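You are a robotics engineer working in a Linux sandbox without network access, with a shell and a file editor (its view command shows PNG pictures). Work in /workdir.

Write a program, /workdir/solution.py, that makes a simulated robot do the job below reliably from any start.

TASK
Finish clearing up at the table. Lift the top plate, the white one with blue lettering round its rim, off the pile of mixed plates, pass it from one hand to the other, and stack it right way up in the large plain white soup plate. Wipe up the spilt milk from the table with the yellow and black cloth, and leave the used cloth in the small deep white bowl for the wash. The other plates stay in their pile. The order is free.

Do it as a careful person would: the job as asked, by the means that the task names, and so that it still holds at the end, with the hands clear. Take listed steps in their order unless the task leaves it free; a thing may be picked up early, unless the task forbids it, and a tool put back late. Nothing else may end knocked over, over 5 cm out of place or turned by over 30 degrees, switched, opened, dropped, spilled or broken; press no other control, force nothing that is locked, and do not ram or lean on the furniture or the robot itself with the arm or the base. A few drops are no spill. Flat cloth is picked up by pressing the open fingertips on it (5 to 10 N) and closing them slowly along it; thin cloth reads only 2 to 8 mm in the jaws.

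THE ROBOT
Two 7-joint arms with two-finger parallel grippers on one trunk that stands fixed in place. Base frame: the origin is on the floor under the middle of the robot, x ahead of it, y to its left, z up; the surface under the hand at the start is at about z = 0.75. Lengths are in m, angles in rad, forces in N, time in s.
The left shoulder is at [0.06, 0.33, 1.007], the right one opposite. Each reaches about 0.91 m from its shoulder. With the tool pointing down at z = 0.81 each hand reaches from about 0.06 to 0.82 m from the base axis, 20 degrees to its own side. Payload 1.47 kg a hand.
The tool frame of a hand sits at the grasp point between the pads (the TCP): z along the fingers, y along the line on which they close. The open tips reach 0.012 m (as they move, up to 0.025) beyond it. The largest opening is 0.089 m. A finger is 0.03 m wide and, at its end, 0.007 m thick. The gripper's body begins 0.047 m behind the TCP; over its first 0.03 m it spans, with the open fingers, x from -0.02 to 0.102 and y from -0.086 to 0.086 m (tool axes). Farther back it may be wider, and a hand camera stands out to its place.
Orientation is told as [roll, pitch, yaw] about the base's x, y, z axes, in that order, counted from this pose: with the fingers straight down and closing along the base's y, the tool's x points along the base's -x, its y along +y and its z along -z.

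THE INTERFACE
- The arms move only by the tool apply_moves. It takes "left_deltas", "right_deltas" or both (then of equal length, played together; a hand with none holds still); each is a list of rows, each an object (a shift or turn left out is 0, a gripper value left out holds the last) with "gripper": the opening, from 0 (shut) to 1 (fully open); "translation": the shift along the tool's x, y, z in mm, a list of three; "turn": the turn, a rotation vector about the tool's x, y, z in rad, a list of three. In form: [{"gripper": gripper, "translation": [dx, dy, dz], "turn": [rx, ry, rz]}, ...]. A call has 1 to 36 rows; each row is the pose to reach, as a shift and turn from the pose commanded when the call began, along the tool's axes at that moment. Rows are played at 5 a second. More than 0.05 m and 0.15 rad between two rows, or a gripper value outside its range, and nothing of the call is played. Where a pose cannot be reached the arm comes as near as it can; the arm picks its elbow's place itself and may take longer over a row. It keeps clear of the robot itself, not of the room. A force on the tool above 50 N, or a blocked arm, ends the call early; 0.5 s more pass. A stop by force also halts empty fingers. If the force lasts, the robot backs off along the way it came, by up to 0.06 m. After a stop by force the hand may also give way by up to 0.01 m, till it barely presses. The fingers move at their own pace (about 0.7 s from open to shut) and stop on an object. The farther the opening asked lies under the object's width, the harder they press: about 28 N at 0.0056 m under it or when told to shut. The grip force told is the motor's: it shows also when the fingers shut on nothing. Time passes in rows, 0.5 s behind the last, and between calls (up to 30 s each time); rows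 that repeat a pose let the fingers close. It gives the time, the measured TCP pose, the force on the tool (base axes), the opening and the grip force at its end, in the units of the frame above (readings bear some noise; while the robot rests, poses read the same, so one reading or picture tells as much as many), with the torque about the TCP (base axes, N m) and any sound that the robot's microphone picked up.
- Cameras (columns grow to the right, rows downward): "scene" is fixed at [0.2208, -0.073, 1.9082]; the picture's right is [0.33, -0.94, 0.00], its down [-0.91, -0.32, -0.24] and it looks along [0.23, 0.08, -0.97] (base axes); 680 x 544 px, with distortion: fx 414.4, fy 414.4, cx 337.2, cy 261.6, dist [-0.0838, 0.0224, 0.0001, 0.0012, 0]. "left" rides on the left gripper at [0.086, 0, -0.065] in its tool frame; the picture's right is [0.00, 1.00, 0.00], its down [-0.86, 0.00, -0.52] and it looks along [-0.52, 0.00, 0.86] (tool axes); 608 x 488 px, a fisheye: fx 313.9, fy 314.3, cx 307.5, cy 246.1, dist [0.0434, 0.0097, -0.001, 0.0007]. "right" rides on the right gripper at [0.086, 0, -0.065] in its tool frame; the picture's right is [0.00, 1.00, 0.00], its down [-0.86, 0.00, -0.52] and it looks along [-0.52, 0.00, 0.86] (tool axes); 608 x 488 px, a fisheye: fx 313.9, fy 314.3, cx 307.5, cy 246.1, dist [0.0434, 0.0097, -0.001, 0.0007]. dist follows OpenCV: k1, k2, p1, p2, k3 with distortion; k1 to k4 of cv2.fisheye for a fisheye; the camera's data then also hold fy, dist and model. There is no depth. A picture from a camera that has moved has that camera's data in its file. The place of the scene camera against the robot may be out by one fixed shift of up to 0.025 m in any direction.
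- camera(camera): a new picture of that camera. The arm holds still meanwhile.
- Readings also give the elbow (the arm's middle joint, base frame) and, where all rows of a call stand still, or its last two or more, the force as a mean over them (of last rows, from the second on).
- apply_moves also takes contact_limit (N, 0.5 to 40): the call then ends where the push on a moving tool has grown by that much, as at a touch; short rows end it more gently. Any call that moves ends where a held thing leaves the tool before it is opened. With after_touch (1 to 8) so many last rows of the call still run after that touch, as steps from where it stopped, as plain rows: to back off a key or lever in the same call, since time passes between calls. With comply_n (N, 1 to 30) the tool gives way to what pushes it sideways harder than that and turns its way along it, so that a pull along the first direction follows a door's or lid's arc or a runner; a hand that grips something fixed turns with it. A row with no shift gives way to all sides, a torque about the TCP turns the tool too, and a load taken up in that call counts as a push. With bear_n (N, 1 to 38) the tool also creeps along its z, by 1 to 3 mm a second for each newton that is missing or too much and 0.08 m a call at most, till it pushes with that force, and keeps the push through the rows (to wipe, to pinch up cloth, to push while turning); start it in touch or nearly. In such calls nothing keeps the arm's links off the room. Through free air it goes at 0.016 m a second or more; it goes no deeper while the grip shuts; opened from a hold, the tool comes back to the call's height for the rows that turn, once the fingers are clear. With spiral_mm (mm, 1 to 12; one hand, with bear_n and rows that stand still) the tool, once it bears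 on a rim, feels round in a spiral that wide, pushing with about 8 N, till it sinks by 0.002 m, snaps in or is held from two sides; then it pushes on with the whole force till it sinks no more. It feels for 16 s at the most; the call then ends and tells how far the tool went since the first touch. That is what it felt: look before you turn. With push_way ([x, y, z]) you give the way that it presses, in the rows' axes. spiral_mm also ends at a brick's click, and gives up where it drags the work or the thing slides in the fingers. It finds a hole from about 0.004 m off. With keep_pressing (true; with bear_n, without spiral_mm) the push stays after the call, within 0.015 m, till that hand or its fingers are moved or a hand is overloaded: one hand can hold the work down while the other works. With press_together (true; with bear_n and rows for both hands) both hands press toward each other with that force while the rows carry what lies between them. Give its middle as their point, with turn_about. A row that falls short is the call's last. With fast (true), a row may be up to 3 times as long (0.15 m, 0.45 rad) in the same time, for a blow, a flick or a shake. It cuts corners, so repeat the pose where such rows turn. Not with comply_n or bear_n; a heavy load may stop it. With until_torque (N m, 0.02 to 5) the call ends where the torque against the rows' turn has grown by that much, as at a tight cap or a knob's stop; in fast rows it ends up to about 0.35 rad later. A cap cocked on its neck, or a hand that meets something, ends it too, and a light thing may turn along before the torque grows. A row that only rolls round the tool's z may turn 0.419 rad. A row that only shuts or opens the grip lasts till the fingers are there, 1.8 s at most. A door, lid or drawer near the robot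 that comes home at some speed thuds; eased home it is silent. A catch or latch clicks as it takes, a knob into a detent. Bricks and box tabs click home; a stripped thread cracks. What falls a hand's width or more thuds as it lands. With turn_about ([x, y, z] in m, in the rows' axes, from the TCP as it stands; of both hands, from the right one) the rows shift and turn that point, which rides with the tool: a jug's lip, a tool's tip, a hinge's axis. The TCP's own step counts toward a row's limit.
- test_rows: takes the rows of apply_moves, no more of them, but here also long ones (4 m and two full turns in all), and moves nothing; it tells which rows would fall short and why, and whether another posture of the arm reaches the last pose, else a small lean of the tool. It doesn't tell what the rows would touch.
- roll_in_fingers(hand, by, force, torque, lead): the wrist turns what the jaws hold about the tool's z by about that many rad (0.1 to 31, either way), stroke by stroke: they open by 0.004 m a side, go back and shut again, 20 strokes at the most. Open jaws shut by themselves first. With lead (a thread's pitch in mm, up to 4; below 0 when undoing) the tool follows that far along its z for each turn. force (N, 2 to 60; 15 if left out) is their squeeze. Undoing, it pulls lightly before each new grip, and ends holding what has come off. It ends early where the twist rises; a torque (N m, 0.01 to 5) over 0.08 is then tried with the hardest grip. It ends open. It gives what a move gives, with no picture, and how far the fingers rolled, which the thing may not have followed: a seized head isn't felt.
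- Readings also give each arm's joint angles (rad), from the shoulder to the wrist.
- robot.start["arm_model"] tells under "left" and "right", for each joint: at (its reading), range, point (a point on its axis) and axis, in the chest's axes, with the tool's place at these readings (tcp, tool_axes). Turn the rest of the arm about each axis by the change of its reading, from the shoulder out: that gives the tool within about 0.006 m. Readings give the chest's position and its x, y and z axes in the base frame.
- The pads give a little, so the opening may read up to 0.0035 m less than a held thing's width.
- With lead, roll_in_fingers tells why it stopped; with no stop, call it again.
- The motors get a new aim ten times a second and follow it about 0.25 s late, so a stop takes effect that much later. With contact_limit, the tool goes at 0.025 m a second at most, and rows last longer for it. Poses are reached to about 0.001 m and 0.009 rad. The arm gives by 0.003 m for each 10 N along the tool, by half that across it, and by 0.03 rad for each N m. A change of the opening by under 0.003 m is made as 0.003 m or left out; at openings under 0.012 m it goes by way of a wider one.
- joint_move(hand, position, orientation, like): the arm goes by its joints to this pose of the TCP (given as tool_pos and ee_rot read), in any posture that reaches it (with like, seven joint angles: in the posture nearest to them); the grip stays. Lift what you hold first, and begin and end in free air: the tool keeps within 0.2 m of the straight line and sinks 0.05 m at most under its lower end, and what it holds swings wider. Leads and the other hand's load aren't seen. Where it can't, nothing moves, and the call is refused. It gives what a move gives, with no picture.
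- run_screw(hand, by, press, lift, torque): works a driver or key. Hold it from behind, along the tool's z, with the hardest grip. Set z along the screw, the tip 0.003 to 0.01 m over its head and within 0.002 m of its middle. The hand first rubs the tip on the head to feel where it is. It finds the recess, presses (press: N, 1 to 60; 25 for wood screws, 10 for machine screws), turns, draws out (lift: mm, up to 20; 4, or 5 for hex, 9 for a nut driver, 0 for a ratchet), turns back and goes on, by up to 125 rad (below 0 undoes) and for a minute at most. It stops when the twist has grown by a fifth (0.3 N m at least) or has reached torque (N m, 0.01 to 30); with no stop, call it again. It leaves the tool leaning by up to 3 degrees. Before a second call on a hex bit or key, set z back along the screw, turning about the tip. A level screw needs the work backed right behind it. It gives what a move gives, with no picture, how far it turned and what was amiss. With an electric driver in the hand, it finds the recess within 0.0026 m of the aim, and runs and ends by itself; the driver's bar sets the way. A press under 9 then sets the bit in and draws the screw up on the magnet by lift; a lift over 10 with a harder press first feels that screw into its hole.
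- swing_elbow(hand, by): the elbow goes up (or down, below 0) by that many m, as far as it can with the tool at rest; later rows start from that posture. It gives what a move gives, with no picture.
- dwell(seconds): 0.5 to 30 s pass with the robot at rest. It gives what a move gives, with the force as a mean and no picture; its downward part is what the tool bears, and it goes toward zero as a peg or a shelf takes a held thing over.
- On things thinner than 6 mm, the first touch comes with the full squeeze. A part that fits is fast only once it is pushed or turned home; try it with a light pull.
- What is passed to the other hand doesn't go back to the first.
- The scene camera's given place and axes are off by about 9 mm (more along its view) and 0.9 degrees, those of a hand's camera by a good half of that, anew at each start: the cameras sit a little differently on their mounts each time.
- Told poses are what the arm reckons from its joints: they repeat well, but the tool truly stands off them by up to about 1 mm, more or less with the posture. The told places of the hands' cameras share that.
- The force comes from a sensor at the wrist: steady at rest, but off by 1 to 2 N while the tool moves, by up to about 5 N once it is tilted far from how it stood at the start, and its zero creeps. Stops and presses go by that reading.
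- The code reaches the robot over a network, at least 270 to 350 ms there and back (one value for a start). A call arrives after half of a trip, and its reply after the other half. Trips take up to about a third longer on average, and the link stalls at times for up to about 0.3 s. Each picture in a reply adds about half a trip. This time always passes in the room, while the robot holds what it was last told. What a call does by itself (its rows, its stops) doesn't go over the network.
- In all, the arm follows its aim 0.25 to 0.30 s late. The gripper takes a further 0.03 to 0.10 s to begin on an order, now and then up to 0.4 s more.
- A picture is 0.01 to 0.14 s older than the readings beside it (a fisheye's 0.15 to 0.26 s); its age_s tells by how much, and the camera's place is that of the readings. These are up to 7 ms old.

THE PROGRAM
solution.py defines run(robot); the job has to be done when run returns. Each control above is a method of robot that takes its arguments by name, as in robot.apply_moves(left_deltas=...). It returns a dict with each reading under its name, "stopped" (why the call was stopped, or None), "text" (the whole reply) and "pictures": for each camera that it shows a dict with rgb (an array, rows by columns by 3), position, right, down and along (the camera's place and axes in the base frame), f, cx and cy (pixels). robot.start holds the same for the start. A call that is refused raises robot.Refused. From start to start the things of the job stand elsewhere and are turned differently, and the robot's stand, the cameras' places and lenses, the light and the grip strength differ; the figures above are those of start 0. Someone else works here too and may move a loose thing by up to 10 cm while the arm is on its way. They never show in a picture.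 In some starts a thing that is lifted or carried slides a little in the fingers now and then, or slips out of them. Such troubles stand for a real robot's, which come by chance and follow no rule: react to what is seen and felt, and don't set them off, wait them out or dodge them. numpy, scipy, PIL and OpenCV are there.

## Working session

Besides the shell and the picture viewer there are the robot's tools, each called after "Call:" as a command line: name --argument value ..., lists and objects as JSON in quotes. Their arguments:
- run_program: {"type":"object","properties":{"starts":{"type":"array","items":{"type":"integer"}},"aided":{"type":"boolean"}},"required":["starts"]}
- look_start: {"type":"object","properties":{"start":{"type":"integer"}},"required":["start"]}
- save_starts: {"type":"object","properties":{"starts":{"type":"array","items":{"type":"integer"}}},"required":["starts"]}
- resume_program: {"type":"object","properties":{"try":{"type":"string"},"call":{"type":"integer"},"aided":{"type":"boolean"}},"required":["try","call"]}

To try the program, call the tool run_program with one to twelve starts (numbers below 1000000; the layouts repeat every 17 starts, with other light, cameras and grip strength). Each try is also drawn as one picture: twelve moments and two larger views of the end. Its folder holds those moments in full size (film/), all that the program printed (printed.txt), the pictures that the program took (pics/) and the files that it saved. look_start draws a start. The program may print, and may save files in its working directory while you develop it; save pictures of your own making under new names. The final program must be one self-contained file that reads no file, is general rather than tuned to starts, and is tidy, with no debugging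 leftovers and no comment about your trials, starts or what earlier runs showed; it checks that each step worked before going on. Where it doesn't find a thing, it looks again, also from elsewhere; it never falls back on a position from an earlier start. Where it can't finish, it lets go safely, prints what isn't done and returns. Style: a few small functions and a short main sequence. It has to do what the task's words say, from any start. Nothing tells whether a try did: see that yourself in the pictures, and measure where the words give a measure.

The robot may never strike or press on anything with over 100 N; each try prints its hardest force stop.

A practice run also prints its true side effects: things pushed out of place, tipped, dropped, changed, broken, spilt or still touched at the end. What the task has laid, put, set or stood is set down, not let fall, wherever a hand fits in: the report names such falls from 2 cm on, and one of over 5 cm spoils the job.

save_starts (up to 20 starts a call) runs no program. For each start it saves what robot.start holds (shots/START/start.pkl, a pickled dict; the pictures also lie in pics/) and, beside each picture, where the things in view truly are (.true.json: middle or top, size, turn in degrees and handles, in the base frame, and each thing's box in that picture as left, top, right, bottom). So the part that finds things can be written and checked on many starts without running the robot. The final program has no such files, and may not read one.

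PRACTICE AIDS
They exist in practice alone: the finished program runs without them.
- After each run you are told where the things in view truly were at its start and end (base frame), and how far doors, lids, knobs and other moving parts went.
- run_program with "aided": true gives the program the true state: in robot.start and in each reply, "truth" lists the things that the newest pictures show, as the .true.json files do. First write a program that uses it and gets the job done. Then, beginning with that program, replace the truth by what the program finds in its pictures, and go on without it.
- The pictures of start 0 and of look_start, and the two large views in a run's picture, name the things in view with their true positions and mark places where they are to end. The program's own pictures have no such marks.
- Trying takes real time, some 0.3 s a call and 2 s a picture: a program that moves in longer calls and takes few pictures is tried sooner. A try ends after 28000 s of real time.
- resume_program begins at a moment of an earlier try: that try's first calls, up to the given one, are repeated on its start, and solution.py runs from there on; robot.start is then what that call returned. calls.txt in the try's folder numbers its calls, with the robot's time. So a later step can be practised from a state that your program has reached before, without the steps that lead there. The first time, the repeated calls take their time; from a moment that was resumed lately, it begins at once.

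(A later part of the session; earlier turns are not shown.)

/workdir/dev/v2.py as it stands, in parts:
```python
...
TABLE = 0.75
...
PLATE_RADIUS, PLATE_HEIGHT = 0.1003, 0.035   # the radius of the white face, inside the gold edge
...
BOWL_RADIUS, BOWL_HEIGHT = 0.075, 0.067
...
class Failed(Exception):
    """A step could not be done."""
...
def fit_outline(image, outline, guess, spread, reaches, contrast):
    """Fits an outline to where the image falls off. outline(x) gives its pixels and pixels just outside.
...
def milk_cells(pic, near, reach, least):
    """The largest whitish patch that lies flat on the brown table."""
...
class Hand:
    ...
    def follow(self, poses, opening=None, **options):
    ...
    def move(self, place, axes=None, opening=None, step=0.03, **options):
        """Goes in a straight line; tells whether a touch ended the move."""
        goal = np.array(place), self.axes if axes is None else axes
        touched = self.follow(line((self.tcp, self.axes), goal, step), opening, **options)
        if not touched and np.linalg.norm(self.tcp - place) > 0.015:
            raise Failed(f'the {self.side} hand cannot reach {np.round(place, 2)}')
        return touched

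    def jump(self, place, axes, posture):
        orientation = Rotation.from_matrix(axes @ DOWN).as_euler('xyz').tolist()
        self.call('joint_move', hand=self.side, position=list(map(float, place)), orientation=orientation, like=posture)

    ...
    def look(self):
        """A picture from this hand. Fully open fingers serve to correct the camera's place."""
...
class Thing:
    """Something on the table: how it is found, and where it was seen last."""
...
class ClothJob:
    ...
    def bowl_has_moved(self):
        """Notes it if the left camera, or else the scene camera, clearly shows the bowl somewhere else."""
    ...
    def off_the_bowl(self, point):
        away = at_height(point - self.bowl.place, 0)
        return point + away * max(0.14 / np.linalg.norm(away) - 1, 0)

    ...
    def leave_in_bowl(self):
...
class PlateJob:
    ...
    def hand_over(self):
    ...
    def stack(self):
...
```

```bash
cd /workdir; ls; ls runs | tail -5; cat dev/p1.py
```

```text
dev
pics
runs
shots
solution.py
start0
023_start505
023_start606
023_start707
023_start808
023_start909
"""Clears the table: wipes up the milk, leaves the cloth in the bowl, and stacks the lettered plate in the soup plate."""
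from itertools import chain

import cv2
import numpy as np
from scipy.spatial.transform import Rotation

UP = np.array([0.0, 0.0, 1.0])
DOWN = np.diag([-1.0, 1.0, -1.0])            # tool axes at zero roll, pitch and yaw
CAMERA = np.array([0.086, 0.0, -0.065])      # hand camera, in the tool frame
OPEN = 0.0887                                # largest opening
TIP = 0.0247                                 # nearly shut fingertips, beyond the TCP
SHOULDER = np.array([0.06, 0.33])            # the left one
TABLE = 0.75
CARRY, CLEAR = TABLE + 0.24, TABLE + 0.3     # heights of the hand with the cloth, and of an idle hand
AREA = np.array([0.6, -0.02, TABLE]), 0.62   # middle and half width of the part of the table that is searched
SEARCH_SPOTS = [np.array([x, y, TABLE]) for x, y in ((0.45, 0.25), (0.7, 0.25), (0.7, 0), (0.45, 0), (0.4, -0.3), (0.7, -0.3))]

PLATE_RADIUS, PLATE_HEIGHT = 0.1003, 0.035   # the radius of the white face, inside the gold edge
SOUP_RADIUS, SOUP_HEIGHT = 0.116, 0.037
BOWL_RADIUS, BOWL_HEIGHT = 0.075, 0.067
LETTERING_RADIUS = 0.085
FLANGE = 0.32                                # slope of the lettered plate's flange
GRIP_RADIUS = 0.079                          # fingertips to the plate's middle in a deep grip
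PASS_POINT = np.array([0.64, 0.12, 0.9])
PASS_HEADING = 0.92


class Failed(Exception):
    """A step could not be done."""


# ---------------------------------------------------------------- geometry

def turn(vector):
    return Rotation.from_rotvec(vector).as_matrix()


def along(heading):
    return np.array([np.cos(heading), np.sin(heading), 0.0])


def at_height(point, z):
    return np.array([point[0], point[1], z])


def apart(a, b):
    return np.hypot(a[0] - b[0], a[1] - b[1])


def pointing_down(heading, pitch=0.0):
    """Tool axes with the fingers down and the camera looking along the heading."""
    return Rotation.from_euler('yz', [pitch, heading]).as_matrix() @ DOWN


def ring(radius, tilt=(0, 0), count=24):
    angles = np.arange(count) * 2 * np.pi / count
    return radius * np.c_[np.cos(angles), np.sin(angles), np.zeros(count)] @ turn([*tilt, 0]).T


def lattice(middle, reach, step):
    """Points round the middle, out to reach, for each of the three axes."""
    axes = [m + np.arange(-int(r / s), int(r / s) + 1) * s for m, r, s in zip(middle, reach, step)]
    return np.stack(np.meshgrid(*axes, indexing='ij'), -1)


# ---------------------------------------------------------------- pictures

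def take_picture(robot, camera):
    pic = dict(robot.camera(camera=camera)['pictures'][camera])
    pic['axes'] = np.array([pic['right'], pic['down'], pic['along']]).T
    pic['rgb'] = cv2.GaussianBlur(pic['rgb'].astype(np.float32), (0, 0), 0.8)
    return pic


def corrected(pic, fix):
    """The picture with its camera shifted and turned, in the camera's own axes."""
    return {**pic, 'position': pic['position'] + pic['axes'] @ fix[:3], 'axes': pic['axes'] @ turn(fix[3:])}


def project(pic, points):
    v, k = (points - pic['position']) @ pic['axes'], pic['dist']
    if pic['model'] == 'fisheye':
        r = np.hypot(v[..., 0], v[..., 1]) + 1e-12
        angle = np.arctan2(r, v[..., 2])
        scale = angle * np.polyval([*k[3::-1], 1], angle ** 2) / r
        x, y, unseen = v[..., 0] * scale, v[..., 1] * scale, angle > 1.05
    else:
        a, b = (v[..., i] / np.maximum(v[..., 2], 1e-6) for i in (0, 1))
        q = np.minimum(a * a + b * b, 3.0)
        scale = np.polyval([k[4], k[1], k[0], 1], q)
        x = a * scale + 2 * k[2] * a * b + k[3] * (q + 2 * a * a)
        y = b * scale + 2 * k[3] * a * b + k[2] * (q + 2 * b * b)
        unseen = q > 2.0
    pixels = np.stack([pic['f'] * x + pic['cx'], pic['fy'] * y + pic['cy']], -1)
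    pixels[unseen] = -100.0
    return pixels


def sample(image, pixels):
    """The image's values at these pixels, NaN outside of it."""
    count = pixels.size // 2
    block = np.resize(pixels.astype(np.float32), (count // 1000 + 1, 1000, 2))
    values = cv2.remap(image, block, None, cv2.INTER_LINEAR, borderValue=(np.nan,) * 3)
    return values.reshape(-1, *image.shape[2:])[:count].reshape(pixels.shape[:-1] + image.shape[2:])


def colours(pic, points):
    """Red, green and blue at these points of the room."""
    return np.moveaxis(sample(pic['rgb'], project(pic, points)), -1, 0)


def fit_outline(image, outline, guess, spread, reaches, contrast):
    """Fits an outline to where the image falls off. outline(x) gives its pixels and pixels just outside.

    Returns x and the share of the outline that lies on an edge."""
    x = np.array(guess, float)
    for reach in reaches:
        edge, outside = outline(x)
        normal = (outside - edge) / (np.linalg.norm(outside - edge, axis=1, keepdims=True) + 1e-9)
        offsets = np.arange(-reach - 1.5, reach + 1.6, 0.25)
        profile = sample(image, edge[:, None] + offsets[:, None] * normal[:, None])
        drop, offsets = np.nan_to_num(profile[:, :-12] - profile[:, 12:]), offsets[6:-6]
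        best = np.argmax(drop * (1 - 0.4 * (offsets / reach) ** 2), axis=1)
        clear = drop[np.arange(len(edge)), best] > contrast
        slope = np.array([((outline(x + e)[0] - edge) * normal).sum(1) for e in 1e-4 * np.eye(len(x))]).T * 1e4
        miss = offsets[best]
        for scale in (reach, reach / 2, reach / 4, reach / 4):
            weighted = slope.T * clear / (1 + (miss / max(scale, 0.7)) ** 2)
            step = np.linalg.solve(weighted @ slope + np.diag(spread ** -2),
                                   weighted @ offsets[best] + (guess - x) / spread ** 2)
            miss = offsets[best] - slope @ step
        x += step
    return x, np.mean(clear & (np.abs(miss) < 1.5))


def finger_outline():
    """Points on the outline of the open fingers as their camera sees it, and the way out (tool frame, m)."""
    lines = (([16.5, 50.8, -3.2], [16.5, 50.8, 9.3], [0, 1, 0], 8),
             ([16.5, 50.8, 9.3], [16.5, 44.35, 9.3], [0, 0, 1], 6),
             ([16.5, 44.35, 10.6], [-13.5, 44.35, 10.6], [0, 0, 1], 12),
             ([-13.5, 44.35, 9.3], [-13.5, 44.35, -21.2], [-1, 0, 0], 12))
    one = np.array([(point, out) for a, b, out, n in lines for point in np.linspace(a, b, n + 4)[2:-2]])
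    both = np.concatenate([one, one * [1, -1, 1]]) / 1000
    return both[:, 0], both[:, 1]


def camera_fix(pic, tcp, axes):
    """How far a hand camera sits off its told place, judged by where it shows the open fingers."""
    red, blue = pic['rgb'][..., 0], pic['rgb'][..., 2]
    dark = -np.log(red + np.maximum(red - blue, 0) + 10)
    edge, out = (points @ axes.T for points in finger_outline())
    edge += tcp
    shifts = lattice(np.zeros(3), (0.018, 0.018, 0.036), (0.001, 0.001, 0.002)).reshape(-1, 1, 3)
    inner, outer = (sample(dark, project(pic, (edge + k * out)[::3] - shifts @ pic['axes'].T)) for k in (-1.6, 1.6))
    shift = shifts[np.argmax(np.clip(np.nan_to_num(inner - outer), -0.4, 0.4).sum(1)), 0]
    return fit_outline(dark, lambda fix: project(corrected(pic, fix), np.array([edge, edge + out])),
                       np.r_[shift, 0, 0, 0], np.array([0.01, 0.01, 0.01, 0.001, 0.001, 0.003]), (6, 3, 2), 0.15)


# ---------------------------------------------------------------- finding things

def rim_scores(pic, middles, radius, tilt):
    """For each middle, how much of the circle round it has white inside and something darker outside."""
    red, green, blue = colours(pic, middles[:, None] + ring(radius - 0.008, tilt))
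    outside = colours(pic, middles[:, None] + ring(radius + 0.007, tilt))[2]
    white = blue > 0.55 * (np.maximum(red, green) + 15)
    return np.nan_to_num(np.clip(np.log((blue + 10) / (outside + 10)) / 0.4, -0.3, 1) * white).mean(1)


def fit_rim(pic, rim, radius, spread):
    """Refines a rim: the place of its middle and its tilt about x and y."""
    reach = max(0.008 * pic['f'] / np.linalg.norm(rim[:3] - pic['position']), 3)
    return fit_outline(np.log(pic['rgb'][..., 2] + 10),
                       lambda x: project(pic, x[:3] + np.array([ring(r, x[3:], 120) for r in (radius, radius + 0.001)])),
                       rim, np.array(spread), (reach, max(reach / 2, 3), 3, 2), 0.08)


def rims(pic, radius, middles, spread, count, tilt=(0, 0)):
    """The clearest rims of white dishes with their middle among these, each with its clearness."""
    middles = middles.reshape(-1, 3)
    scores = rim_scores(pic, middles, radius, tilt)
    found = []
    while scores.max() > 0.3 and len(found) < count:
        best = middles[np.argmax(scores)]
        found.append(fit_rim(pic, np.r_[best, tilt], radius, spread))
        scores[np.linalg.norm(middles - best, axis=1) < 0.03] = 0
    return found


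def best_of(rated, least):
    rating, best = max(rated, key=lambda item: item[0], default=(0, None))
    return best if rating > least else None


def blue_marks(bands, size):
    """Which cells are small marks on white that take more from the red than from the blue."""
    red, green, blue = np.log(np.nan_to_num(bands) + 10)
    ground = np.array([cv2.morphologyEx(band, cv2.MORPH_CLOSE, np.ones(size)) for band in (red, green, blue)])
    less_red, less_green, less_blue = ground - (red, green, blue)
    on_white = ground[2] > np.maximum(ground[:2].max(0) - 0.35, np.log(60))
    return on_white & (less_red > 0.07) & (less_red > 1.25 * less_blue + 0.015) & (less_red > less_green)


def lettering(pic, rim):
    """The share of the way round the flange that bears blue marks."""
    band = rim[:3] + np.array([ring(r, rim[3:], 180) for r in np.linspace(0.072, 0.098, 14)])
    return blue_marks(colours(pic, band), (9, 1))[3:-2].any(0).mean()


def lettered(pic, found, least=0.62):
    return best_of([(clear * min(lettering(pic, rim) / 0.2, 1), rim) for rim, clear in found], least)


def find_plate(pic, near, reach):
    """The rim of the lettered plate where it rests: level as a rule, else leaning on something."""
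    middles = lattice(at_height(near, TABLE + 0.08), (reach, reach, 0.046), (0.008, 0.008, 0.015))
    found = rims(pic, PLATE_RADIUS, middles, (0.02, 0.02, 0.02, 0.03, 0.03), 10)
    level = lettered(pic, found, 0.8)
    if level is not None:
        return level
    for tilt in ring(0.28, count=6)[:, :2]:
        found += rims(pic, PLATE_RADIUS, middles, (0.02, 0.02, 0.02, 0.15, 0.15), 4, tilt)
    return lettered(pic, found)


def find_held_plate(pic, hand):
    """The rim of the plate in this hand, where it may have slid or sagged."""
    found = []
    for sag in (0.0, 0.12, 0.24, 0.36):
        tilt = sag * hand.sign * hand.axes[:, 0]
        middle = hand.tip() + turn(tilt) @ (0.084 * hand.ahead() + 0.006 * UP)
        middles = lattice(middle, (0.03, 0.03, 0.013), (0.006, 0.006, 0.006))
        found += rims(pic, PLATE_RADIUS, middles, (0.02, 0.02, 0.02, 0.1, 0.1), 3, tilt[:2])
    return lettered(pic, found)


def standing_rims(pic, near, reach, radius, height):
    middles = lattice(at_height(near, TABLE + height), (reach, reach, 0), (0.006, 0.006, 1))
    found = rims(pic, radius, middles, (0.02, 0.02, 0.0005, 0.001, 0.001), 5)
    return [(rim, clear) for rim, clear in found if apart(rim, near) < reach + 0.01]


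def find_soup_plate(pic, near, reach, least=0.7, letters=2.0):
    """The middle of the soup plate's rim. Blue marks count against a rim, by the given weight."""
    found = standing_rims(pic, near, reach, SOUP_RADIUS, SOUP_HEIGHT)
    return best_of([(clear - letters * lettering(pic, rim), rim[:3]) for rim, clear in found], least)


def find_bowl(pic, near, reach, least=0.75):
    """The middle of the bowl's rim."""
    return best_of([(clear, rim[:3]) for rim, clear in standing_rims(pic, near, reach, BOWL_RADIUS, BOWL_HEIGHT)], least)


def plan_view(pic, near, reach, z):
    """A level plane in 2 mm cells: their places, then their colours, NaN where the fingers may hide them."""
    points = lattice(at_height(near, z), (reach, reach, 0), (0.002, 0.002, 1))[:, :, 0]
    hidden = project(pic, points)[..., 1] > pic.get('finger_row', np.inf)
    return points, np.where(hidden, np.nan, colours(pic, points))


def morph(mask, operation, size):
    disc = cv2.getStructuringElement(cv2.MORPH_ELLIPSE, (size, size))
    return cv2.morphologyEx(mask.astype(np.uint8), operation, disc) > 0


def patches(mask, least):
    """The connected parts of a mask that have this many cells at least, the largest first."""
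    labels = cv2.connectedComponents(mask.astype(np.uint8))[1]
    sizes = np.bincount(labels.ravel())
    return [labels == k for k in np.argsort(-sizes) if k and sizes[k] >= least]


def cloth_cells(pic, near, reach, z=TABLE + 0.025):
    """Where the cloth covers a level plane: its yellow side and the black that adjoins it."""
    points, (red, green, blue) = plan_view(pic, near, reach, z)
    yellow = morph((green > 0.76 * red) & (green < 1.1 * red) & (blue < 0.4 * green) & (green > 45), cv2.MORPH_OPEN, 3)
    black = (blue > 0.65 * red) & (blue > 0.65 * green) & (green < 100)
    for patch in patches(morph(yellow, cv2.MORPH_CLOSE, 11), 120)[:1]:
        close = np.linalg.norm(points - points[patch].mean(0), axis=-1) < 0.13
        whole = patch | morph(morph(patch | (black & close), cv2.MORPH_CLOSE, 7), cv2.MORPH_OPEN, 5)
        return points[max(patches(whole, 1), key=lambda part: (part & patch).sum())]
    return None


def find_cloth(pic, near, reach):
    cells = cloth_cells(pic, near, reach)
    return None if cells is None else cells.mean(0)


def milk_cells(pic, near, reach, least):
    """The largest whitish patch that lies flat on the brown table."""
    points, (red, green, blue) = plan_view(pic, near, reach, TABLE)
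    brown = (red > 1.15 * green) & (red > 1.5 * blue)
    white = (blue > 0.72 * np.maximum(red, green)) & (blue > 0.6 * np.median(np.r_[red[brown], 100]))
    for patch in patches(morph(white, cv2.MORPH_OPEN, 3), least):
        border = morph(patch, cv2.MORPH_DILATE, 13) & ~morph(patch, cv2.MORPH_DILATE, 7)
        if patch.sum() < 3800 and brown[border].mean() > 0.7:
            return points[patch]
    return None


def find_milk(pic, near, reach):
    cells = milk_cells(pic, near, reach, 400)
    return None if cells is None else cells.mean(0)


def cloth_is_in(pic, bowl):
    """Whether the cloth covers the inside of the bowl, with little of it lying over the rim."""
    points, (_, _, blue) = plan_view(pic, bowl, 0.06, bowl[2])
    inside = blue[np.linalg.norm(points - bowl, axis=-1) < 0.06]
    white = np.nanpercentile(colours(pic, bowl + ring(BOWL_RADIUS - 0.002))[2], 80)
    cells = cloth_cells(pic, bowl, 0.18, bowl[2])
    overhang = 0 if cells is None else np.mean(np.linalg.norm(cells - bowl, axis=1) > BOWL_RADIUS + 0.005)
    return np.mean(inside < 0.6 * white) > 0.5 and overhang < 0.1 and find_bowl(pic, bowl, 0.012, 0.72) is not None


def lettering_middle(pic, near, reach):
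    """The middle of the circle that the blue marks make in a level plane."""
    points, bands = plan_view(pic, near, reach + 0.1, near[2])
    marks = points[blue_marks(bands, (7, 7))]
    middles = lattice(near, (reach, reach, 0), (0.003, 0.003, 1)).reshape(-1, 1, 3)
    on_circle = np.abs(np.linalg.norm(marks - middles, axis=-1) - LETTERING_RADIUS) < 0.006
    best = np.argmax(on_circle.sum(1))
    x, y, _ = (marks[on_circle[best]] - middles[best]).T
    sectors = np.histogram(np.arctan2(y, x), 8, (-np.pi, np.pi))[0]
    return middles[best, 0] if np.sum(sectors > 3) >= 5 else None
```

```bash
cd /workdir; cat dev/p2.py
```

```text
# ---------------------------------------------------------------- the hands

def line(start, end, step):
    """Evenly spaced poses, each a place and tool axes, from one pose to another."""
    (a, first), (b, last) = start, end
    swing = Rotation.from_matrix(last @ first.T).as_rotvec()
    count = int(max(np.linalg.norm(b - a) / step, np.linalg.norm(swing) / 0.12)) + 1
    return [(a + share * (b - a), turn(share * swing) @ first) for share in np.arange(1, count + 1) / count]


class Hand:
    """One arm with its gripper and its camera. Both hands share the newest readings."""

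    def __init__(self, robot, side, readings):
        self.robot, self.side, self.readings = robot, side, readings
        self.sign = 1 if side == 'left' else -1
        self.shoulder = SHOULDER * [1, self.sign]
        self.fix, self.fix_quality = np.zeros(6), 0.6

    @property
    def tcp(self):
        return np.array(self.readings[self.side + '_tool_pos'])

    @property
    def axes(self):
        return Rotation.from_euler('xyz', self.readings[self.side + '_ee_rot']).as_matrix() @ DOWN

    @property
    def width(self):
        return self.readings[self.side + '_grip_width']

    def holds(self):
        return self.width > 0.0012 and self.readings[self.side + '_gripper_force'] > 5

    def tip(self):
        return self.tcp + TIP * self.axes[:, 2]

    def ahead(self):
        return along(np.arctan2(self.axes[1, 2], self.axes[0, 2]))

    def distance_to(self, spot):
        """The level distance from the shoulder to the spot."""
        return apart(spot, self.shoulder)

    def heading_to(self, spot, inward):
        """The heading from the shoulder to the spot, turned this far toward the other arm."""
        return np.arctan2(spot[1] - self.shoulder[1], spot[0] - self.shoulder[0]) - self.sign * inward

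    def sideways(self, heading, dip):
        """Tool axes with one finger above the other and the camera on the outer side."""
        x, z = self.sign * along(heading + np.pi / 2), np.cos(dip) * along(heading) - np.sin(dip) * UP
        return np.c_[x, np.cross(z, x), z]

    def call(self, control, **arguments):
        """Tells whether the call ended at a touch that was asked for; any other stop is a failure."""
        try:
            reply = getattr(self.robot, control)(**arguments)
        except self.robot.Refused as why:
            raise Failed(f'a move of the {self.side} hand was refused: {why}')
        self.readings.update(reply)
        if reply['stopped'] and 'as much as was asked' not in reply['stopped']:
            raise Failed(f'the {self.side} hand was stopped: {reply["stopped"]}')
        return bool(reply['stopped'])

    def play(self, rows, **options):
        return self.call('apply_moves', **{self.side + '_deltas': rows}, **options)

    def follow(self, poses, opening=None, **options):
        grip = {} if opening is None else {'gripper': min(opening / OPEN, 1.0)}
        for first in range(0, len(poses), 36):
            rows = [{'translation': (1000 * (place - self.tcp) @ self.axes).tolist(),
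                     'turn': Rotation.from_matrix(self.axes.T @ axes).as_rotvec().tolist(), **grip}
                    for place, axes in poses[first:first + 36]]
            if self.play(rows, **options):
                return True
        return False

    def move(self, place, axes=None, opening=None, step=0.03, **options):
        """Goes in a straight line; tells whether a touch ended the move."""
        goal = np.array(place), self.axes if axes is None else axes
        touched = self.follow(line((self.tcp, self.axes), goal, step), opening, **options)
        if not touched and np.linalg.norm(self.tcp - place) > 0.015:
            raise Failed(f'the {self.side} hand cannot reach {np.round(place, 2)}')
        return touched

    def jump(self, place, axes, posture):
        orientation = Rotation.from_matrix(axes @ DOWN).as_euler('xyz').tolist()
        self.call('joint_move', hand=self.side, position=list(map(float, place)), orientation=orientation, like=posture)

    def grip(self, *openings, **options):
        self.play([{'gripper': float(opening / OPEN)} for opening in openings], **options)

    def look(self):
        """A picture from this hand. Fully open fingers serve to correct the camera's place."""
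        pic = take_picture(self.robot, self.side)
        if self.width > OPEN - 0.002 and self.fix_quality < 0.9:
            fix, quality = camera_fix(pic, self.tcp, self.axes)
            if quality > self.fix_quality:
                self.fix, self.fix_quality = fix, quality
        pic = corrected(pic, self.fix)
        return {**pic, 'finger_row': project(pic, self.tcp + [self.axes @ [0.0165, 0, 0.012]])[0, 1]}


def view_from(hand, place, axes):
    """Takes the open hand to a place to look from, but not far into the other arm's half."""
    x, y, z = place
    hand.move((x, hand.sign * max(hand.sign * y, -0.08), z), axes, OPEN)


def from_above(hand, spot):
    view_from(hand, at_height(spot, TABLE + 0.23), pointing_down(np.pi, 0.3))


def from_side(hand, spot):
    heading = hand.heading_to(spot, 0.4)
    view_from(hand, at_height(spot, TABLE + 0.31) - 0.2 * along(heading), hand.sideways(heading, 0.7))


def rise(hand, z, step):
    if hand.tcp[2] < z - 0.01:
        hand.move(at_height(hand.tcp, z), step=step)


def withdraw(hand):
    """Takes an empty hand back along its fingers and up, clear of everything."""
    if not hand.holds() and hand.tcp[2] < CLEAR - 0.05:
        hand.move(hand.tcp - 0.05 * hand.axes[:, 2], opening=max(hand.width, 0.014), step=0.005)
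        rise(hand, CLEAR, 0.03)


def park(*hands):
    """Takes empty hands to their own sides, out of each other's way and out of the scene camera's view."""
    for hand in hands:
        withdraw(hand)
        hand.move((0.42, hand.sign * 0.42, 1.12))


def lower(hand):
    """Lowers what the hand holds until something takes its weight."""
    if not hand.move(at_height(hand.tcp, TABLE + 0.02), step=0.0012, contact_limit=4):
        raise Failed('nothing took the weight')


def let_go(hand):
    hand.move(hand.tcp + 0.005 * UP, opening=hand.width + 0.01, step=0.002)
    hand.move(hand.tcp - 0.048 * hand.axes[:, 2], step=0.003)
    withdraw(hand)


class Thing:
    """Something on the table: how it is found, and where it was seen last."""

    def __init__(self, name, finder):
        self.name, self.finder, self.place = name, finder, None

    def glances(self, robot, near, reach):
        """Where each camera shows the thing, as the hands stand."""
        found = (self.finder(take_picture(robot, camera), near, reach) for camera in ('scene', 'left', 'right'))
        return (spot for spot in found if spot is not None)

    def seek(self, hand, view):
        """Looks where the thing may be until the hand's camera shows it from near by."""
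        for spot in chain([self.place], self.glances(hand.robot, *AREA), SEARCH_SPOTS):
            for _ in range(3):
                if spot is None:
                    break
                try:
                    view(hand, spot)
                except Failed:
                    break
                aim, spot = spot, self.finder(hand.look(), spot, 0.25)
                if spot is not None and apart(spot, aim) < 0.05:
                    self.place = spot
                    return spot
        raise Failed(f'the {self.name} is not to be seen')


def survey(left, right, things):
    """Notes where the scene camera shows the things, with both hands out of its way."""
    park(left, right)
    pic = take_picture(left.robot, 'scene')
    for thing in things:
        thing.place = thing.finder(pic, *AREA)


# ---------------------------------------------------------------- the cloth

class ClothJob:
    """The right hand wipes up the milk and leaves the cloth in the bowl, while the left one watches."""

    def __init__(self, left, right):
        self.left, self.right, self.spill = left, right, None
        self.milk, self.bowl, self.cloth = Thing('milk', find_milk), Thing('bowl', find_bowl), Thing('cloth', find_cloth)
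        self.ready = self.put_away = False

    def steps(self):
        return {'wiping up the milk': self.ready and self.spill is None, 'leaving the cloth in the bowl': self.put_away}

    def prepare(self):
        survey(self.left, self.right, (self.milk, self.bowl, self.cloth))
        self.right.jump((0.35, -0.6, 1.1), pointing_down(np.pi), [-0.7, 0, 0, 1.7, 0, 1.4, -0.7])
        self.left.jump((0.45, 0.33, 1.17), pointing_down(-1.5, -0.35), [0, 0, 0, 1.7, 0.3, 1.4, 1.4])
        self.bowl.seek(self.right, from_above)
        self.milk.seek(self.right, from_above)
        self.spill = milk_cells(self.right.look(), self.milk.place, 0.2, 40)
        self.ready = True

    def pick(self):
        """Presses the open fingertips on the cloth and closes them along it."""
        hand = self.right
        spot = self.cloth.seek(hand, from_above)
        in_bowl = apart(spot, self.bowl.place) < BOWL_RADIUS + 0.03
        opening = 0.05 if in_bowl else OPEN
        axes = pointing_down(np.pi, np.interp(hand.distance_to(spot), (0.7, 0.8), (0, 0.4)))
        hand.move(at_height(spot, TABLE + 0.15), axes)
        now = find_cloth(hand.look(), spot, 0.2)
        if now is None or apart(now, spot) > 0.03:
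            raise Failed('the cloth has moved')
        if in_bowl:
            spot = self.bowl.place + (spot - self.bowl.place) * min(0.02 / apart(spot, self.bowl.place), 1)
        hand.move(at_height(spot, TABLE + (0.12 if in_bowl else 0.07)), axes, opening)
        hand.move(at_height(spot, TABLE + 0.012), axes, step=0.004, contact_limit=4)
        hand.grip(opening, opening, *np.linspace(opening, 0, 13), 0, 0, bear_n=6)
        if not hand.holds():
            raise Failed('the fingers missed the cloth')
        self.put_away = False

    def bowl_has_moved(self):
        """Notes it if the left camera, or else the scene camera, clearly shows the bowl somewhere else."""
        pic, place = self.left.look(), self.bowl.place
        seen, slack = find_bowl(pic, place, 0.12, 0.8), 0.025
        if seen is None and find_bowl(pic, place, 0.015, 0.5) is None:
            seen, slack = find_bowl(take_picture(self.left.robot, 'scene'), place, 0.14, 0.8), 0.05
        if seen is None or apart(seen, place) < slack:
            return False
        self.bowl.place = seen
        return True

    def off_the_bowl(self, point):
        away = at_height(point - self.bowl.place, 0)
        return point + away * max(0.14 / np.linalg.norm(away) - 1, 0)

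    def wipe(self):
        """Presses the cloth on the spill, rubs out to its edge and back in, and looks at what is left."""
        hand, axes = self.right, pointing_down(np.pi)
        middle = self.spill.mean(0)
        radius = np.clip(np.linalg.norm(self.spill - middle, axis=1).max() + 0.003, 0.025, 0.07)
        self.bowl_has_moved()
        hand.move(self.off_the_bowl(at_height(middle, CARRY)), axes, step=0.02)
        hand.move(at_height(hand.tcp, TABLE + 0.08), axes, step=0.012)
        hand.move(at_height(hand.tcp, TABLE + 0.022), axes, step=0.004, contact_limit=4)
        radii = radius * np.r_[np.linspace(0.1, 1, 12), np.ones(20), np.linspace(1, 0.2, 24)]
        path = [self.off_the_bowl(middle + r * along(0.4 * k)) for k, r in enumerate(radii)]
        for part in (path[:28], path[28:]):
            hand.follow([(at_height(point, hand.tcp[2]), axes) for point in part], bear_n=6)
        rise(hand, CARRY, 0.015)
        if not hand.holds():
            raise Failed('the cloth has slipped out')
        self.spill = milk_cells(self.left.look(), self.milk.place, 0.2, 40)

    def leave_in_bowl(self):
        hand, axes = self.right, pointing_down(np.pi)
        for height in (CARRY, TABLE + 0.19):
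            hand.move(at_height(self.bowl.place, height), axes, step=0.02)
            if self.bowl_has_moved():
                raise Failed('the bowl has moved')
        hand.move(at_height(self.bowl.place, TABLE + 0.048), axes, step=0.006, contact_limit=4)
        if hand.tcp[2] > TABLE + BOWL_HEIGHT + 0.015:
            raise Failed('the cloth does not go into the bowl')
        hand.grip(0.05, 0.05)
        self.cloth.place = self.bowl.place
        rise(hand, CARRY, 0.015)

    def check(self):
        """Looks from above whether the cloth lies in the bowl and the table is clean."""
        from_above(self.right, self.bowl.place)
        pic = self.right.look()
        bowl = find_bowl(pic, self.bowl.place, 0.14, 0.4)
        self.bowl.place = self.bowl.place if bowl is None else bowl
        self.put_away = cloth_is_in(pic, self.bowl.place)
        from_above(self.right, self.milk.place)
        self.spill = milk_cells(self.right.look(), self.milk.place, 0.2, 60)

    def attempt(self):
        if not self.ready:
            self.prepare()
        if not self.right.holds():
            self.pick()
        rise(self.right, CARRY, 0.015)
        for _ in range(4):
            if self.spill is not None:
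                self.wipe()
        self.leave_in_bowl()
        self.check()

    def bring_to_free_spot(self, hand):
        rise(hand, CARRY, 0.015)
        hand.move(at_height(self.milk.place, CARRY))


# ---------------------------------------------------------------- the plate

def hook_plate(hand, rim, attempt):
    """Slips the lower finger between the top plate and the one below it, and closes on the flange."""
    heading = hand.heading_to(rim, 0.4 + (0, 0, 0.2, -0.2)[attempt % 4])
    axes, opening, gap = hand.sideways(heading, FLANGE), 0.02, (-0.006, -0.0035, -0.0085)[attempt % 3]

    def pose(radius, height):
        """The lower fingertip this far from the plate's middle and this high over its rim."""
        return rim[:3] - radius * along(heading) + height * UP + axes @ [0, hand.sign * opening / 2, -TIP], axes

    hand.move(*pose(0.14, 0.09), opening)
    rim, before = find_plate(hand.look(), rim, 0.03), rim
    if rim is None or apart(rim, before) > 0.02:
        raise Failed('the plate has moved')
    hand.move(*pose(0.128, 0), step=0.02)
    if hand.move(*pose(0.106, gap), step=0.005, contact_limit=4):
        raise Failed('the finger met the pile too early')
    hand.move(*pose(0.08, gap), step=0.001, contact_limit=3)
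    edge = (pose(0, 0)[0] - hand.tcp) @ along(heading)
    corners = pose(edge, gap), pose(edge, gap + 0.011), pose(edge - 0.005, gap + 0.027)
    hand.follow(line(*corners[:2], 0.003) + line(*corners[1:], 0.003))
    hand.move(*pose(edge - 0.028, gap + 0.022), step=0.0015)
    hand.grip(0, 0)


def pinch_plate(hand, rim, heading, dip, opening):
    """Closes on the flange of a plate whose rim is free."""
    tilt = turn([*rim[3:], 0])
    axes = tilt @ hand.sideways(heading, dip)
    goal = rim[:3] - tilt @ (GRIP_RADIUS * along(heading) + 0.0085 * UP) - TIP * axes[:, 2]
    before = goal - 0.05 * axes[:, 2]
    hand.move(at_height(before, max(before[2] + 0.06, TABLE + 0.17)), axes, opening)
    if not hand.move(before, axes, step=0.005, contact_limit=4):
        hand.move(goal, axes, step=0.005, contact_limit=4)
    if np.linalg.norm(hand.tcp - goal) > 0.012:
        raise Failed(f'the {hand.side} fingers did not get round the rim')
    hand.grip(0, 0, 0, 0, 0, comply_n=2)


def free_heading(hand, rim, soup):
    """The handiest heading that meets a loose plate's rim neither at its low side nor inside the soup plate."""
    for inward in (0.4, 0.7, 0.1, 1.0, -0.2, 1.3, -0.5):
        heading = hand.heading_to(rim, inward)
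        edge = rim[:3] - PLATE_RADIUS * turn([*rim[3:], 0]) @ along(heading)
        in_soup = apart(edge, soup) < SOUP_RADIUS + 0.005 and edge[2] < soup[2] + 0.012
        if edge[2] > rim[2] - 0.006 and not in_soup:
            return heading
    raise Failed('the fingers cannot get under the rim')


def carry(hand, middle, heading):
    """Brings the middle of the held plate's rim to this place."""
    axes = hand.sideways(heading, FLANGE)
    rise(hand, PASS_POINT[2], 0.006)
    hand.move(middle - GRIP_RADIUS * along(heading) - 0.008 * UP - TIP * axes[:, 2], axes, step=0.015)


class PlateJob:
    """The left hand lifts the plate off the pile, and the right one takes it over and stacks it."""

    def __init__(self, left, right):
        self.left, self.right, self.lifts = left, right, 0
        self.plate, self.soup = Thing('lettered plate', find_plate), Thing('soup plate', self.find_soup)
        self.ready = self.passed = self.stacked = False

    def steps(self):
        return {'passing the plate from hand to hand': self.passed, 'stacking it in the soup plate': self.stacked}

    def find_soup(self, pic, near, reach):
        found = find_soup_plate(pic, near, reach)
        on_pile = found is not None and self.plate.place is not None and apart(found, self.plate.place) < 0.15
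        return None if on_pile else found

    def prepare(self):
        survey(self.left, self.right, (self.plate, self.soup))
        for hand in (self.right, self.left):
            hand.jump((0.55, hand.sign * 0.3, 1.08), hand.sideways(-hand.sign * 0.5, 0.7),
                      [-hand.sign * 0.5, 0.3, 0.1, 2.0, 2.3, 0.7, -1.2])
        self.plate.seek(self.left, from_side)
        self.soup.seek(self.right, from_side)
        self.ready = True

    def lift(self, hand):
        """Takes the plate from the pile, or from wherever it has come to rest."""
        if self.lifts:
            survey(self.left, self.right, [self.plate])
        self.lifts += 1
        rim = self.plate.seek(self.left, from_side)
        if hand is self.right:
            park(self.left)
        if rim[2] > TABLE + 0.07 and np.hypot(*rim[3:]) < 0.12 and apart(rim, self.soup.place) > 0.2:
            hook_plate(hand, rim, self.lifts - 1)
        else:
            pinch_plate(hand, rim, free_heading(hand, rim, self.soup.place), 0.5, 0.026)
        if not hand.holds() or hand.width > 0.009:
            hand.grip(0.026, 0.026)
            raise Failed('the fingers did not close on the plate alone')

    def hand_over(self):
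        left, right = self.left, self.right
        if not right.holds():
            carry(left, PASS_POINT, -PASS_HEADING)
            for heading, dip, back, up in ((PASS_HEADING, 0.6, 0.16, 0.15), (PASS_HEADING - 0.2, 0.8, 0.19, 0.2)):
                right.move(PASS_POINT - back * along(PASS_HEADING) + up * UP, right.sideways(heading, dip), OPEN)
                rim = find_held_plate(right.look(), left)
                if rim is not None:
                    break
            else:
                raise Failed('the plate is not to be seen in the left hand')
            pinch_plate(right, rim, PASS_HEADING, FLANGE, 0.034)
        if not right.holds():
            raise Failed('the right fingers missed the plate')
        left.grip(0.035, 0.035)
        self.passed = True
        left.move(left.tcp - 0.07 * left.axes[:, 2], step=0.01)
        withdraw(left)

    def hover(self):
        """Holds the plate just short of the soup plate until a fresh look shows that in the expected place."""
        left, right = self.left, self.right
        for _ in range(4):
            soup = self.soup.place
            heading = right.heading_to(soup, np.interp(right.distance_to(soup), (0.87, 1.0), (0.8, 0.15)))
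            carry(right, at_height(soup, PASS_POINT[2]) - 0.03 * along(heading), heading)
            from_side(left, soup - 0.05 * along(heading))
            seen = find_soup_plate(right.look(), soup, 0.13, 0.55, 0)
            seen = find_soup_plate(left.look(), soup, 0.13, 0.55, 1) if seen is None else seen
            if seen is None:
                park(left)
                carry(right, PASS_POINT - 0.12 * along(PASS_HEADING), PASS_HEADING)
                self.soup.place = next(self.soup.glances(left.robot, soup, 0.25), soup)
                continue
            self.soup.place = seen
            if apart(seen, soup) < 0.02:
                return
        raise Failed('the soup plate is not to be seen')

    def stack(self):
        self.hover()
        hand, rim = self.right, find_held_plate(self.left.look(), self.right)
        offset = GRIP_RADIUS * hand.ahead() if rim is None else rim[:3] - hand.tip()
        sag = 0 if rim is None else 2 * PLATE_RADIUS * np.hypot(*rim[3:])
        over = at_height(self.soup.place - offset, TABLE + SOUP_HEIGHT + 0.025 + sag) - TIP * hand.axes[:, 2]
        hand.move(at_height(over, hand.tcp[2]), step=0.01)
        if not hand.move(over, step=0.006, contact_limit=4):
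            lower(hand)
        off = self.off_centre(self.left)
        if off > 0.028 or (np.isnan(off) and hand.tip()[2] > TABLE + SOUP_HEIGHT + 0.012):
            raise Failed('the plate does not go into the soup plate')
        let_go(hand)

    def off_centre(self, hand):
        """How far this hand sees the lettered face off the middle of the soup plate; NaN if it misses either."""
        from_side(hand, self.soup.place)
        pic = hand.look()
        soup = find_soup_plate(pic, self.soup.place, 0.13, 0.6, 0)
        middle = None if soup is None else lettering_middle(pic, soup + 0.003 * UP, 0.1)
        return np.nan if middle is None else apart(middle, soup)

    def is_stacked(self):
        return any(self.off_centre(hand) < 0.02 for hand in (self.left, self.right))

    def attempt(self):
        if not self.ready:
            self.prepare()
        if not self.passed:
            if not self.left.holds() and not self.right.holds():
                self.lift(self.left)
            self.hand_over()
        elif not self.right.holds():
            park(self.right)
            if not self.is_stacked():
                self.lift(self.right)
        if self.right.holds():
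            self.stack()
        self.stacked = self.is_stacked()

    def bring_to_free_spot(self, hand):
        park(self.right if hand is self.left else self.left)
        carry(hand, PASS_POINT, -hand.sign * PASS_HEADING)


# ---------------------------------------------------------------- the whole job

def work(job, hands, attempts=7):
    """Tries until the job is done; failing that, sets down whatever is held. Returns the steps that are left."""
    for _ in range(attempts):
        try:
            for hand in hands:
                withdraw(hand)
            job.attempt()
        except Failed as why:
            print(f'Trying again: {why}')
        if all(job.steps().values()):
            break
    for hand in hands:
        try:
            if hand.holds():
                job.bring_to_free_spot(hand)
                lower(hand)
                let_go(hand)
            withdraw(hand)
        except Failed as why:
            print(f'While letting go: {why}')
    return [step for step, done in job.steps().items() if not done]


def run(robot):
    readings = dict(robot.start)
    hands = Hand(robot, 'left', readings), Hand(robot, 'right', readings)
    undone = work(ClothJob(*hands), hands) + work(PlateJob(*hands), hands)
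    print('Not done: ' + '; '.join(undone) if undone else 'All done.')
```

```bash
cd /workdir && cp dev/p1.py dev/p1_old.py && cp dev/p2.py dev/p2_old.py && python - <<'EOF'
import re
def sub(path, pairs):
    s = open(path).read()
    for a, b in pairs:
        assert s.count(a) == 1, (path, a, s.count(a))
        s = s.replace(a, b)
    open(path, 'w').write(s)

sub('dev/p1.py', [
('"""Clears the table: wipes up the milk, leaves the cloth in the bowl, and stacks the lettered plate in the soup plate."""',
 '"""Wipes up the milk, leaves the cloth in the bowl, and stacks the lettered plate in the soup plate."""'),
("CAMERA = np.array([0.086, 0.0, -0.065])      # hand camera, in the tool frame\n", ""),
("SEARCH_SPOTS = [np.array([x, y, TABLE]) for x, y in ((0.45, 0.25), (0.7, 0.25), (0.7, 0), (0.45, 0), (0.4, -0.3), (0.7, -0.3))]",
 "SEARCH_SPOTS = [np.array([x, y, TABLE])\n                for x, y in ((0.45, 0.25), (0.7, 0.25), (0.7, 0), (0.45, 0), (0.4, -0.3), (0.7, -0.3))]"),
("PLATE_RADIUS, PLATE_HEIGHT = 0.1003, 0.035   # the radius of the white face, inside the gold edge",
 "PLATE_RADIUS = 0.1003                        # of the lettered plate's white face, inside the gold edge"),
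("""    reach = max(0.008 * pic['f'] / np.linalg.norm(rim[:3] - pic['position']), 3)
    return fit_outline(np.log(pic['rgb'][..., 2] + 10),
                       lambda x: project(pic, x[:3] + np.array([ring(r, x[3:], 120) for r in (radius, radius + 0.001)])),
                       rim, np.array(spread), (reach, max(reach / 2, 3), 3, 2), 0.08)
""",
"""    def outline(x):
        return project(pic, x[:3] + np.array([ring(r, x[3:], 120) for r in (radius, radius + 0.001)]))

    reach = max(0.008 * pic['f'] / np.linalg.norm(rim[:3] - pic['position']), 3)
    reaches = reach, max(reach / 2, 3), 3, 2
    return fit_outline(np.log(pic['rgb'][..., 2] + 10), outline, rim, np.array(spread), reaches, 0.08)
"""),
("""    return best_of([(clear, rim[:3]) for rim, clear in standing_rims(pic, near, reach, BOWL_RADIUS, BOWL_HEIGHT)], least)
""",
"""    found = standing_rims(pic, near, reach, BOWL_RADIUS, BOWL_HEIGHT)
    return best_of([(clear, rim[:3]) for rim, clear in found], least)
"""),
("def ring(radius, tilt=(0, 0), count=24):\n", 'def ring(radius, tilt=(0, 0), count=24):\n    """Points on a circle round the origin, tilted about x and y."""\n'),
("def project(pic, points):\n", 'def project(pic, points):\n    """The pixels that show these points of the room."""\n'),
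("def best_of(rated, least):\n", 'def best_of(rated, least):\n    """The item with the highest rating, or None if that is too low."""\n'),
("def lettered(pic, found, least=0.62):\n", 'def lettered(pic, found, least=0.62):\n    """The clearest of these rims that has lettering round it."""\n'),
("def standing_rims(pic, near, reach, radius, height):\n", 'def standing_rims(pic, near, reach, radius, height):\n    """Rims of white dishes of this size that stand on the table."""\n'),
])

sub('dev/p2.py', [
("""        self.milk, self.bowl, self.cloth = Thing('milk', find_milk), Thing('bowl', find_bowl), Thing('cloth', find_cloth)
""",
"""        self.milk = Thing('milk', find_milk)
        self.bowl = Thing('bowl', find_bowl)
        self.cloth = Thing('cloth', find_cloth)
"""),
("""        self.spill = milk_cells(self.right.look(), self.milk.place, 0.2, 40)
        self.ready = True
""",
"""        self.spill = milk_cells(self.right.look(), self.milk.place, 0.2, 40)
        if self.spill is None:
            raise Failed('the milk is not to be seen')
        self.ready = True
"""),
('''    def bowl_has_moved(self):
        """Notes it if the left camera, or else the scene camera, clearly shows the bowl somewhere else."""
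''',
'''    def track_bowl(self):
        """Tells whether the left camera, or else the scene camera, shows the bowl somewhere else, and notes where."""
'''),
("        self.bowl_has_moved()\n        hand.move(self.off", "        self.track_bowl()\n        hand.move(self.off"),
("            if self.bowl_has_moved():", "            if self.track_bowl():"),
("    def off_the_bowl(self, point):\n", '    def off_the_bowl(self, point):\n        """The nearest point at which the hand keeps clear of the bowl."""\n'),
("    def leave_in_bowl(self):\n", '    def leave_in_bowl(self):\n        """Lowers the cloth into the bowl until it rests there, and lets go."""\n'),
("    def follow(self, poses, opening=None, **options):\n", '    def follow(self, poses, opening=None, **options):\n        """Goes through these poses; tells whether a touch ended the move."""\n'),
("    def jump(self, place, axes, posture):\n", '    def jump(self, place, axes, posture):\n        """Goes by the joints, into the posture nearest to the given one."""\n'),
("def let_go(hand):\n", 'def let_go(hand):\n    """Opens a little and draws the fingers out along their length."""\n'),
("    def hand_over(self):\n", '    def hand_over(self):\n        """The left hand holds the plate out, and lets go once the right one has closed on its rim."""\n'),
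("    def stack(self):\n", '    def stack(self):\n        """Lowers the plate into the soup plate, and lets go if it sits in the middle."""\n'),
])
EOF
cat dev/p1.py dev/p2.py > solution.py; cp solution.py dev/v3.py; awk 'length > 120 {print FILENAME": "FNR": "length}' solution.py; python -m pyflakes solution.py 2>&1 | head; python -c "import ast;ast.parse(open('solution.py').read());print('ok')"; wc -l solution.py; grep -n "bowl_has_moved\|CAMERA\|PLATE_HEIGHT" solution.py dev/dbg.py dev/faults.py dev/cfaults.py; diff dev/v2.py solution.py
```

```text
python3.13: No module named pyflakes
ok
861 solution.py
1c1
< """Clears the table: wipes up the milk, leaves the cloth in the bowl, and stacks the lettered plate in the soup plate."""
---
> """Wipes up the milk, leaves the cloth in the bowl, and stacks the lettered plate in the soup plate."""
10d9
< CAMERA = np.array([0.086, 0.0, -0.065])      # hand camera, in the tool frame
17c16,17
< SEARCH_SPOTS = [np.array([x, y, TABLE]) for x, y in ((0.45, 0.25), (0.7, 0.25), (0.7, 0), (0.45, 0), (0.4, -0.3), (0.7, -0.3))]
---
> SEARCH_SPOTS = [np.array([x, y, TABLE])
>                 for x, y in ((0.45, 0.25), (0.7, 0.25), (0.7, 0), (0.45, 0), (0.4, -0.3), (0.7, -0.3))]
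19c19
< PLATE_RADIUS, PLATE_HEIGHT = 0.1003, 0.035   # the radius of the white face, inside the gold edge
---
> PLATE_RADIUS = 0.1003                        # of the lettered plate's white face, inside the gold edge
56a57
>     """Points on a circle round the origin, tilted about x and y."""
81a83
>     """The pixels that show these points of the room."""
172a175,177
>     def outline(x):
>         return project(pic, x[:3] + np.array([ring(r, x[3:], 120) for r in (radius, radius + 0.001)]))
> 
174,176c179,180
<     return fit_outline(np.log(pic['rgb'][..., 2] + 10),
<                        lambda x: project(pic, x[:3] + np.array([ring(r, x[3:], 120) for r in (radius, radius + 0.001)])),
<                        rim, np.array(spread), (reach, max(reach / 2, 3), 3, 2), 0.08)
---
>     reaches = reach, max(reach / 2, 3), 3, 2
>     return fit_outline(np.log(pic['rgb'][..., 2] + 10), outline, rim, np.array(spread), reaches, 0.08)
191a196
>     """The item with the highest rating, or None if that is too low."""
211a217
>     """The clearest of these rims that has lettering round it."""
238a245
>     """Rims of white dishes of this size that stand on the table."""
252c259,260
<     return best_of([(clear, rim[:3]) for rim, clear in standing_rims(pic, near, reach, BOWL_RADIUS, BOWL_HEIGHT)], least)
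---
>     found = standing_rims(pic, near, reach, BOWL_RADIUS, BOWL_HEIGHT)
>     return best_of([(clear, rim[:3]) for rim, clear in found], least)
397a406
>         """Goes through these poses; tells whether a touch ended the move."""
415a425
>         """Goes by the joints, into the posture nearest to the given one."""
473a484
>     """Opens a little and draws the fingers out along their length."""
522c533,535
<         self.milk, self.bowl, self.cloth = Thing('milk', find_milk), Thing('bowl', find_bowl), Thing('cloth', find_cloth)
---
>         self.milk = Thing('milk', find_milk)
>         self.bowl = Thing('bowl', find_bowl)
>         self.cloth = Thing('cloth', find_cloth)
534a548,549
>         if self.spill is None:
>             raise Failed('the milk is not to be seen')
557,558c572,573
<     def bowl_has_moved(self):
<         """Notes it if the left camera, or else the scene camera, clearly shows the bowl somewhere else."""
---
>     def track_bowl(self):
>         """Tells whether the left camera, or else the scene camera, shows the bowl somewhere else, and notes where."""
568a584
>         """The nearest point at which the hand keeps clear of the bowl."""
577c593
<         self.bowl_has_moved()
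---
>         self.track_bowl()
590a607
>         """Lowers the cloth into the bowl until it rests there, and lets go."""
594c611
<             if self.bowl_has_moved():
---
>             if self.track_bowl():
729a747
>         """The left hand holds the plate out, and lets go once the right one has closed on its rim."""
768a787
>         """Lowers the plate into the soup plate, and lets go if it sits in the middle."""
```

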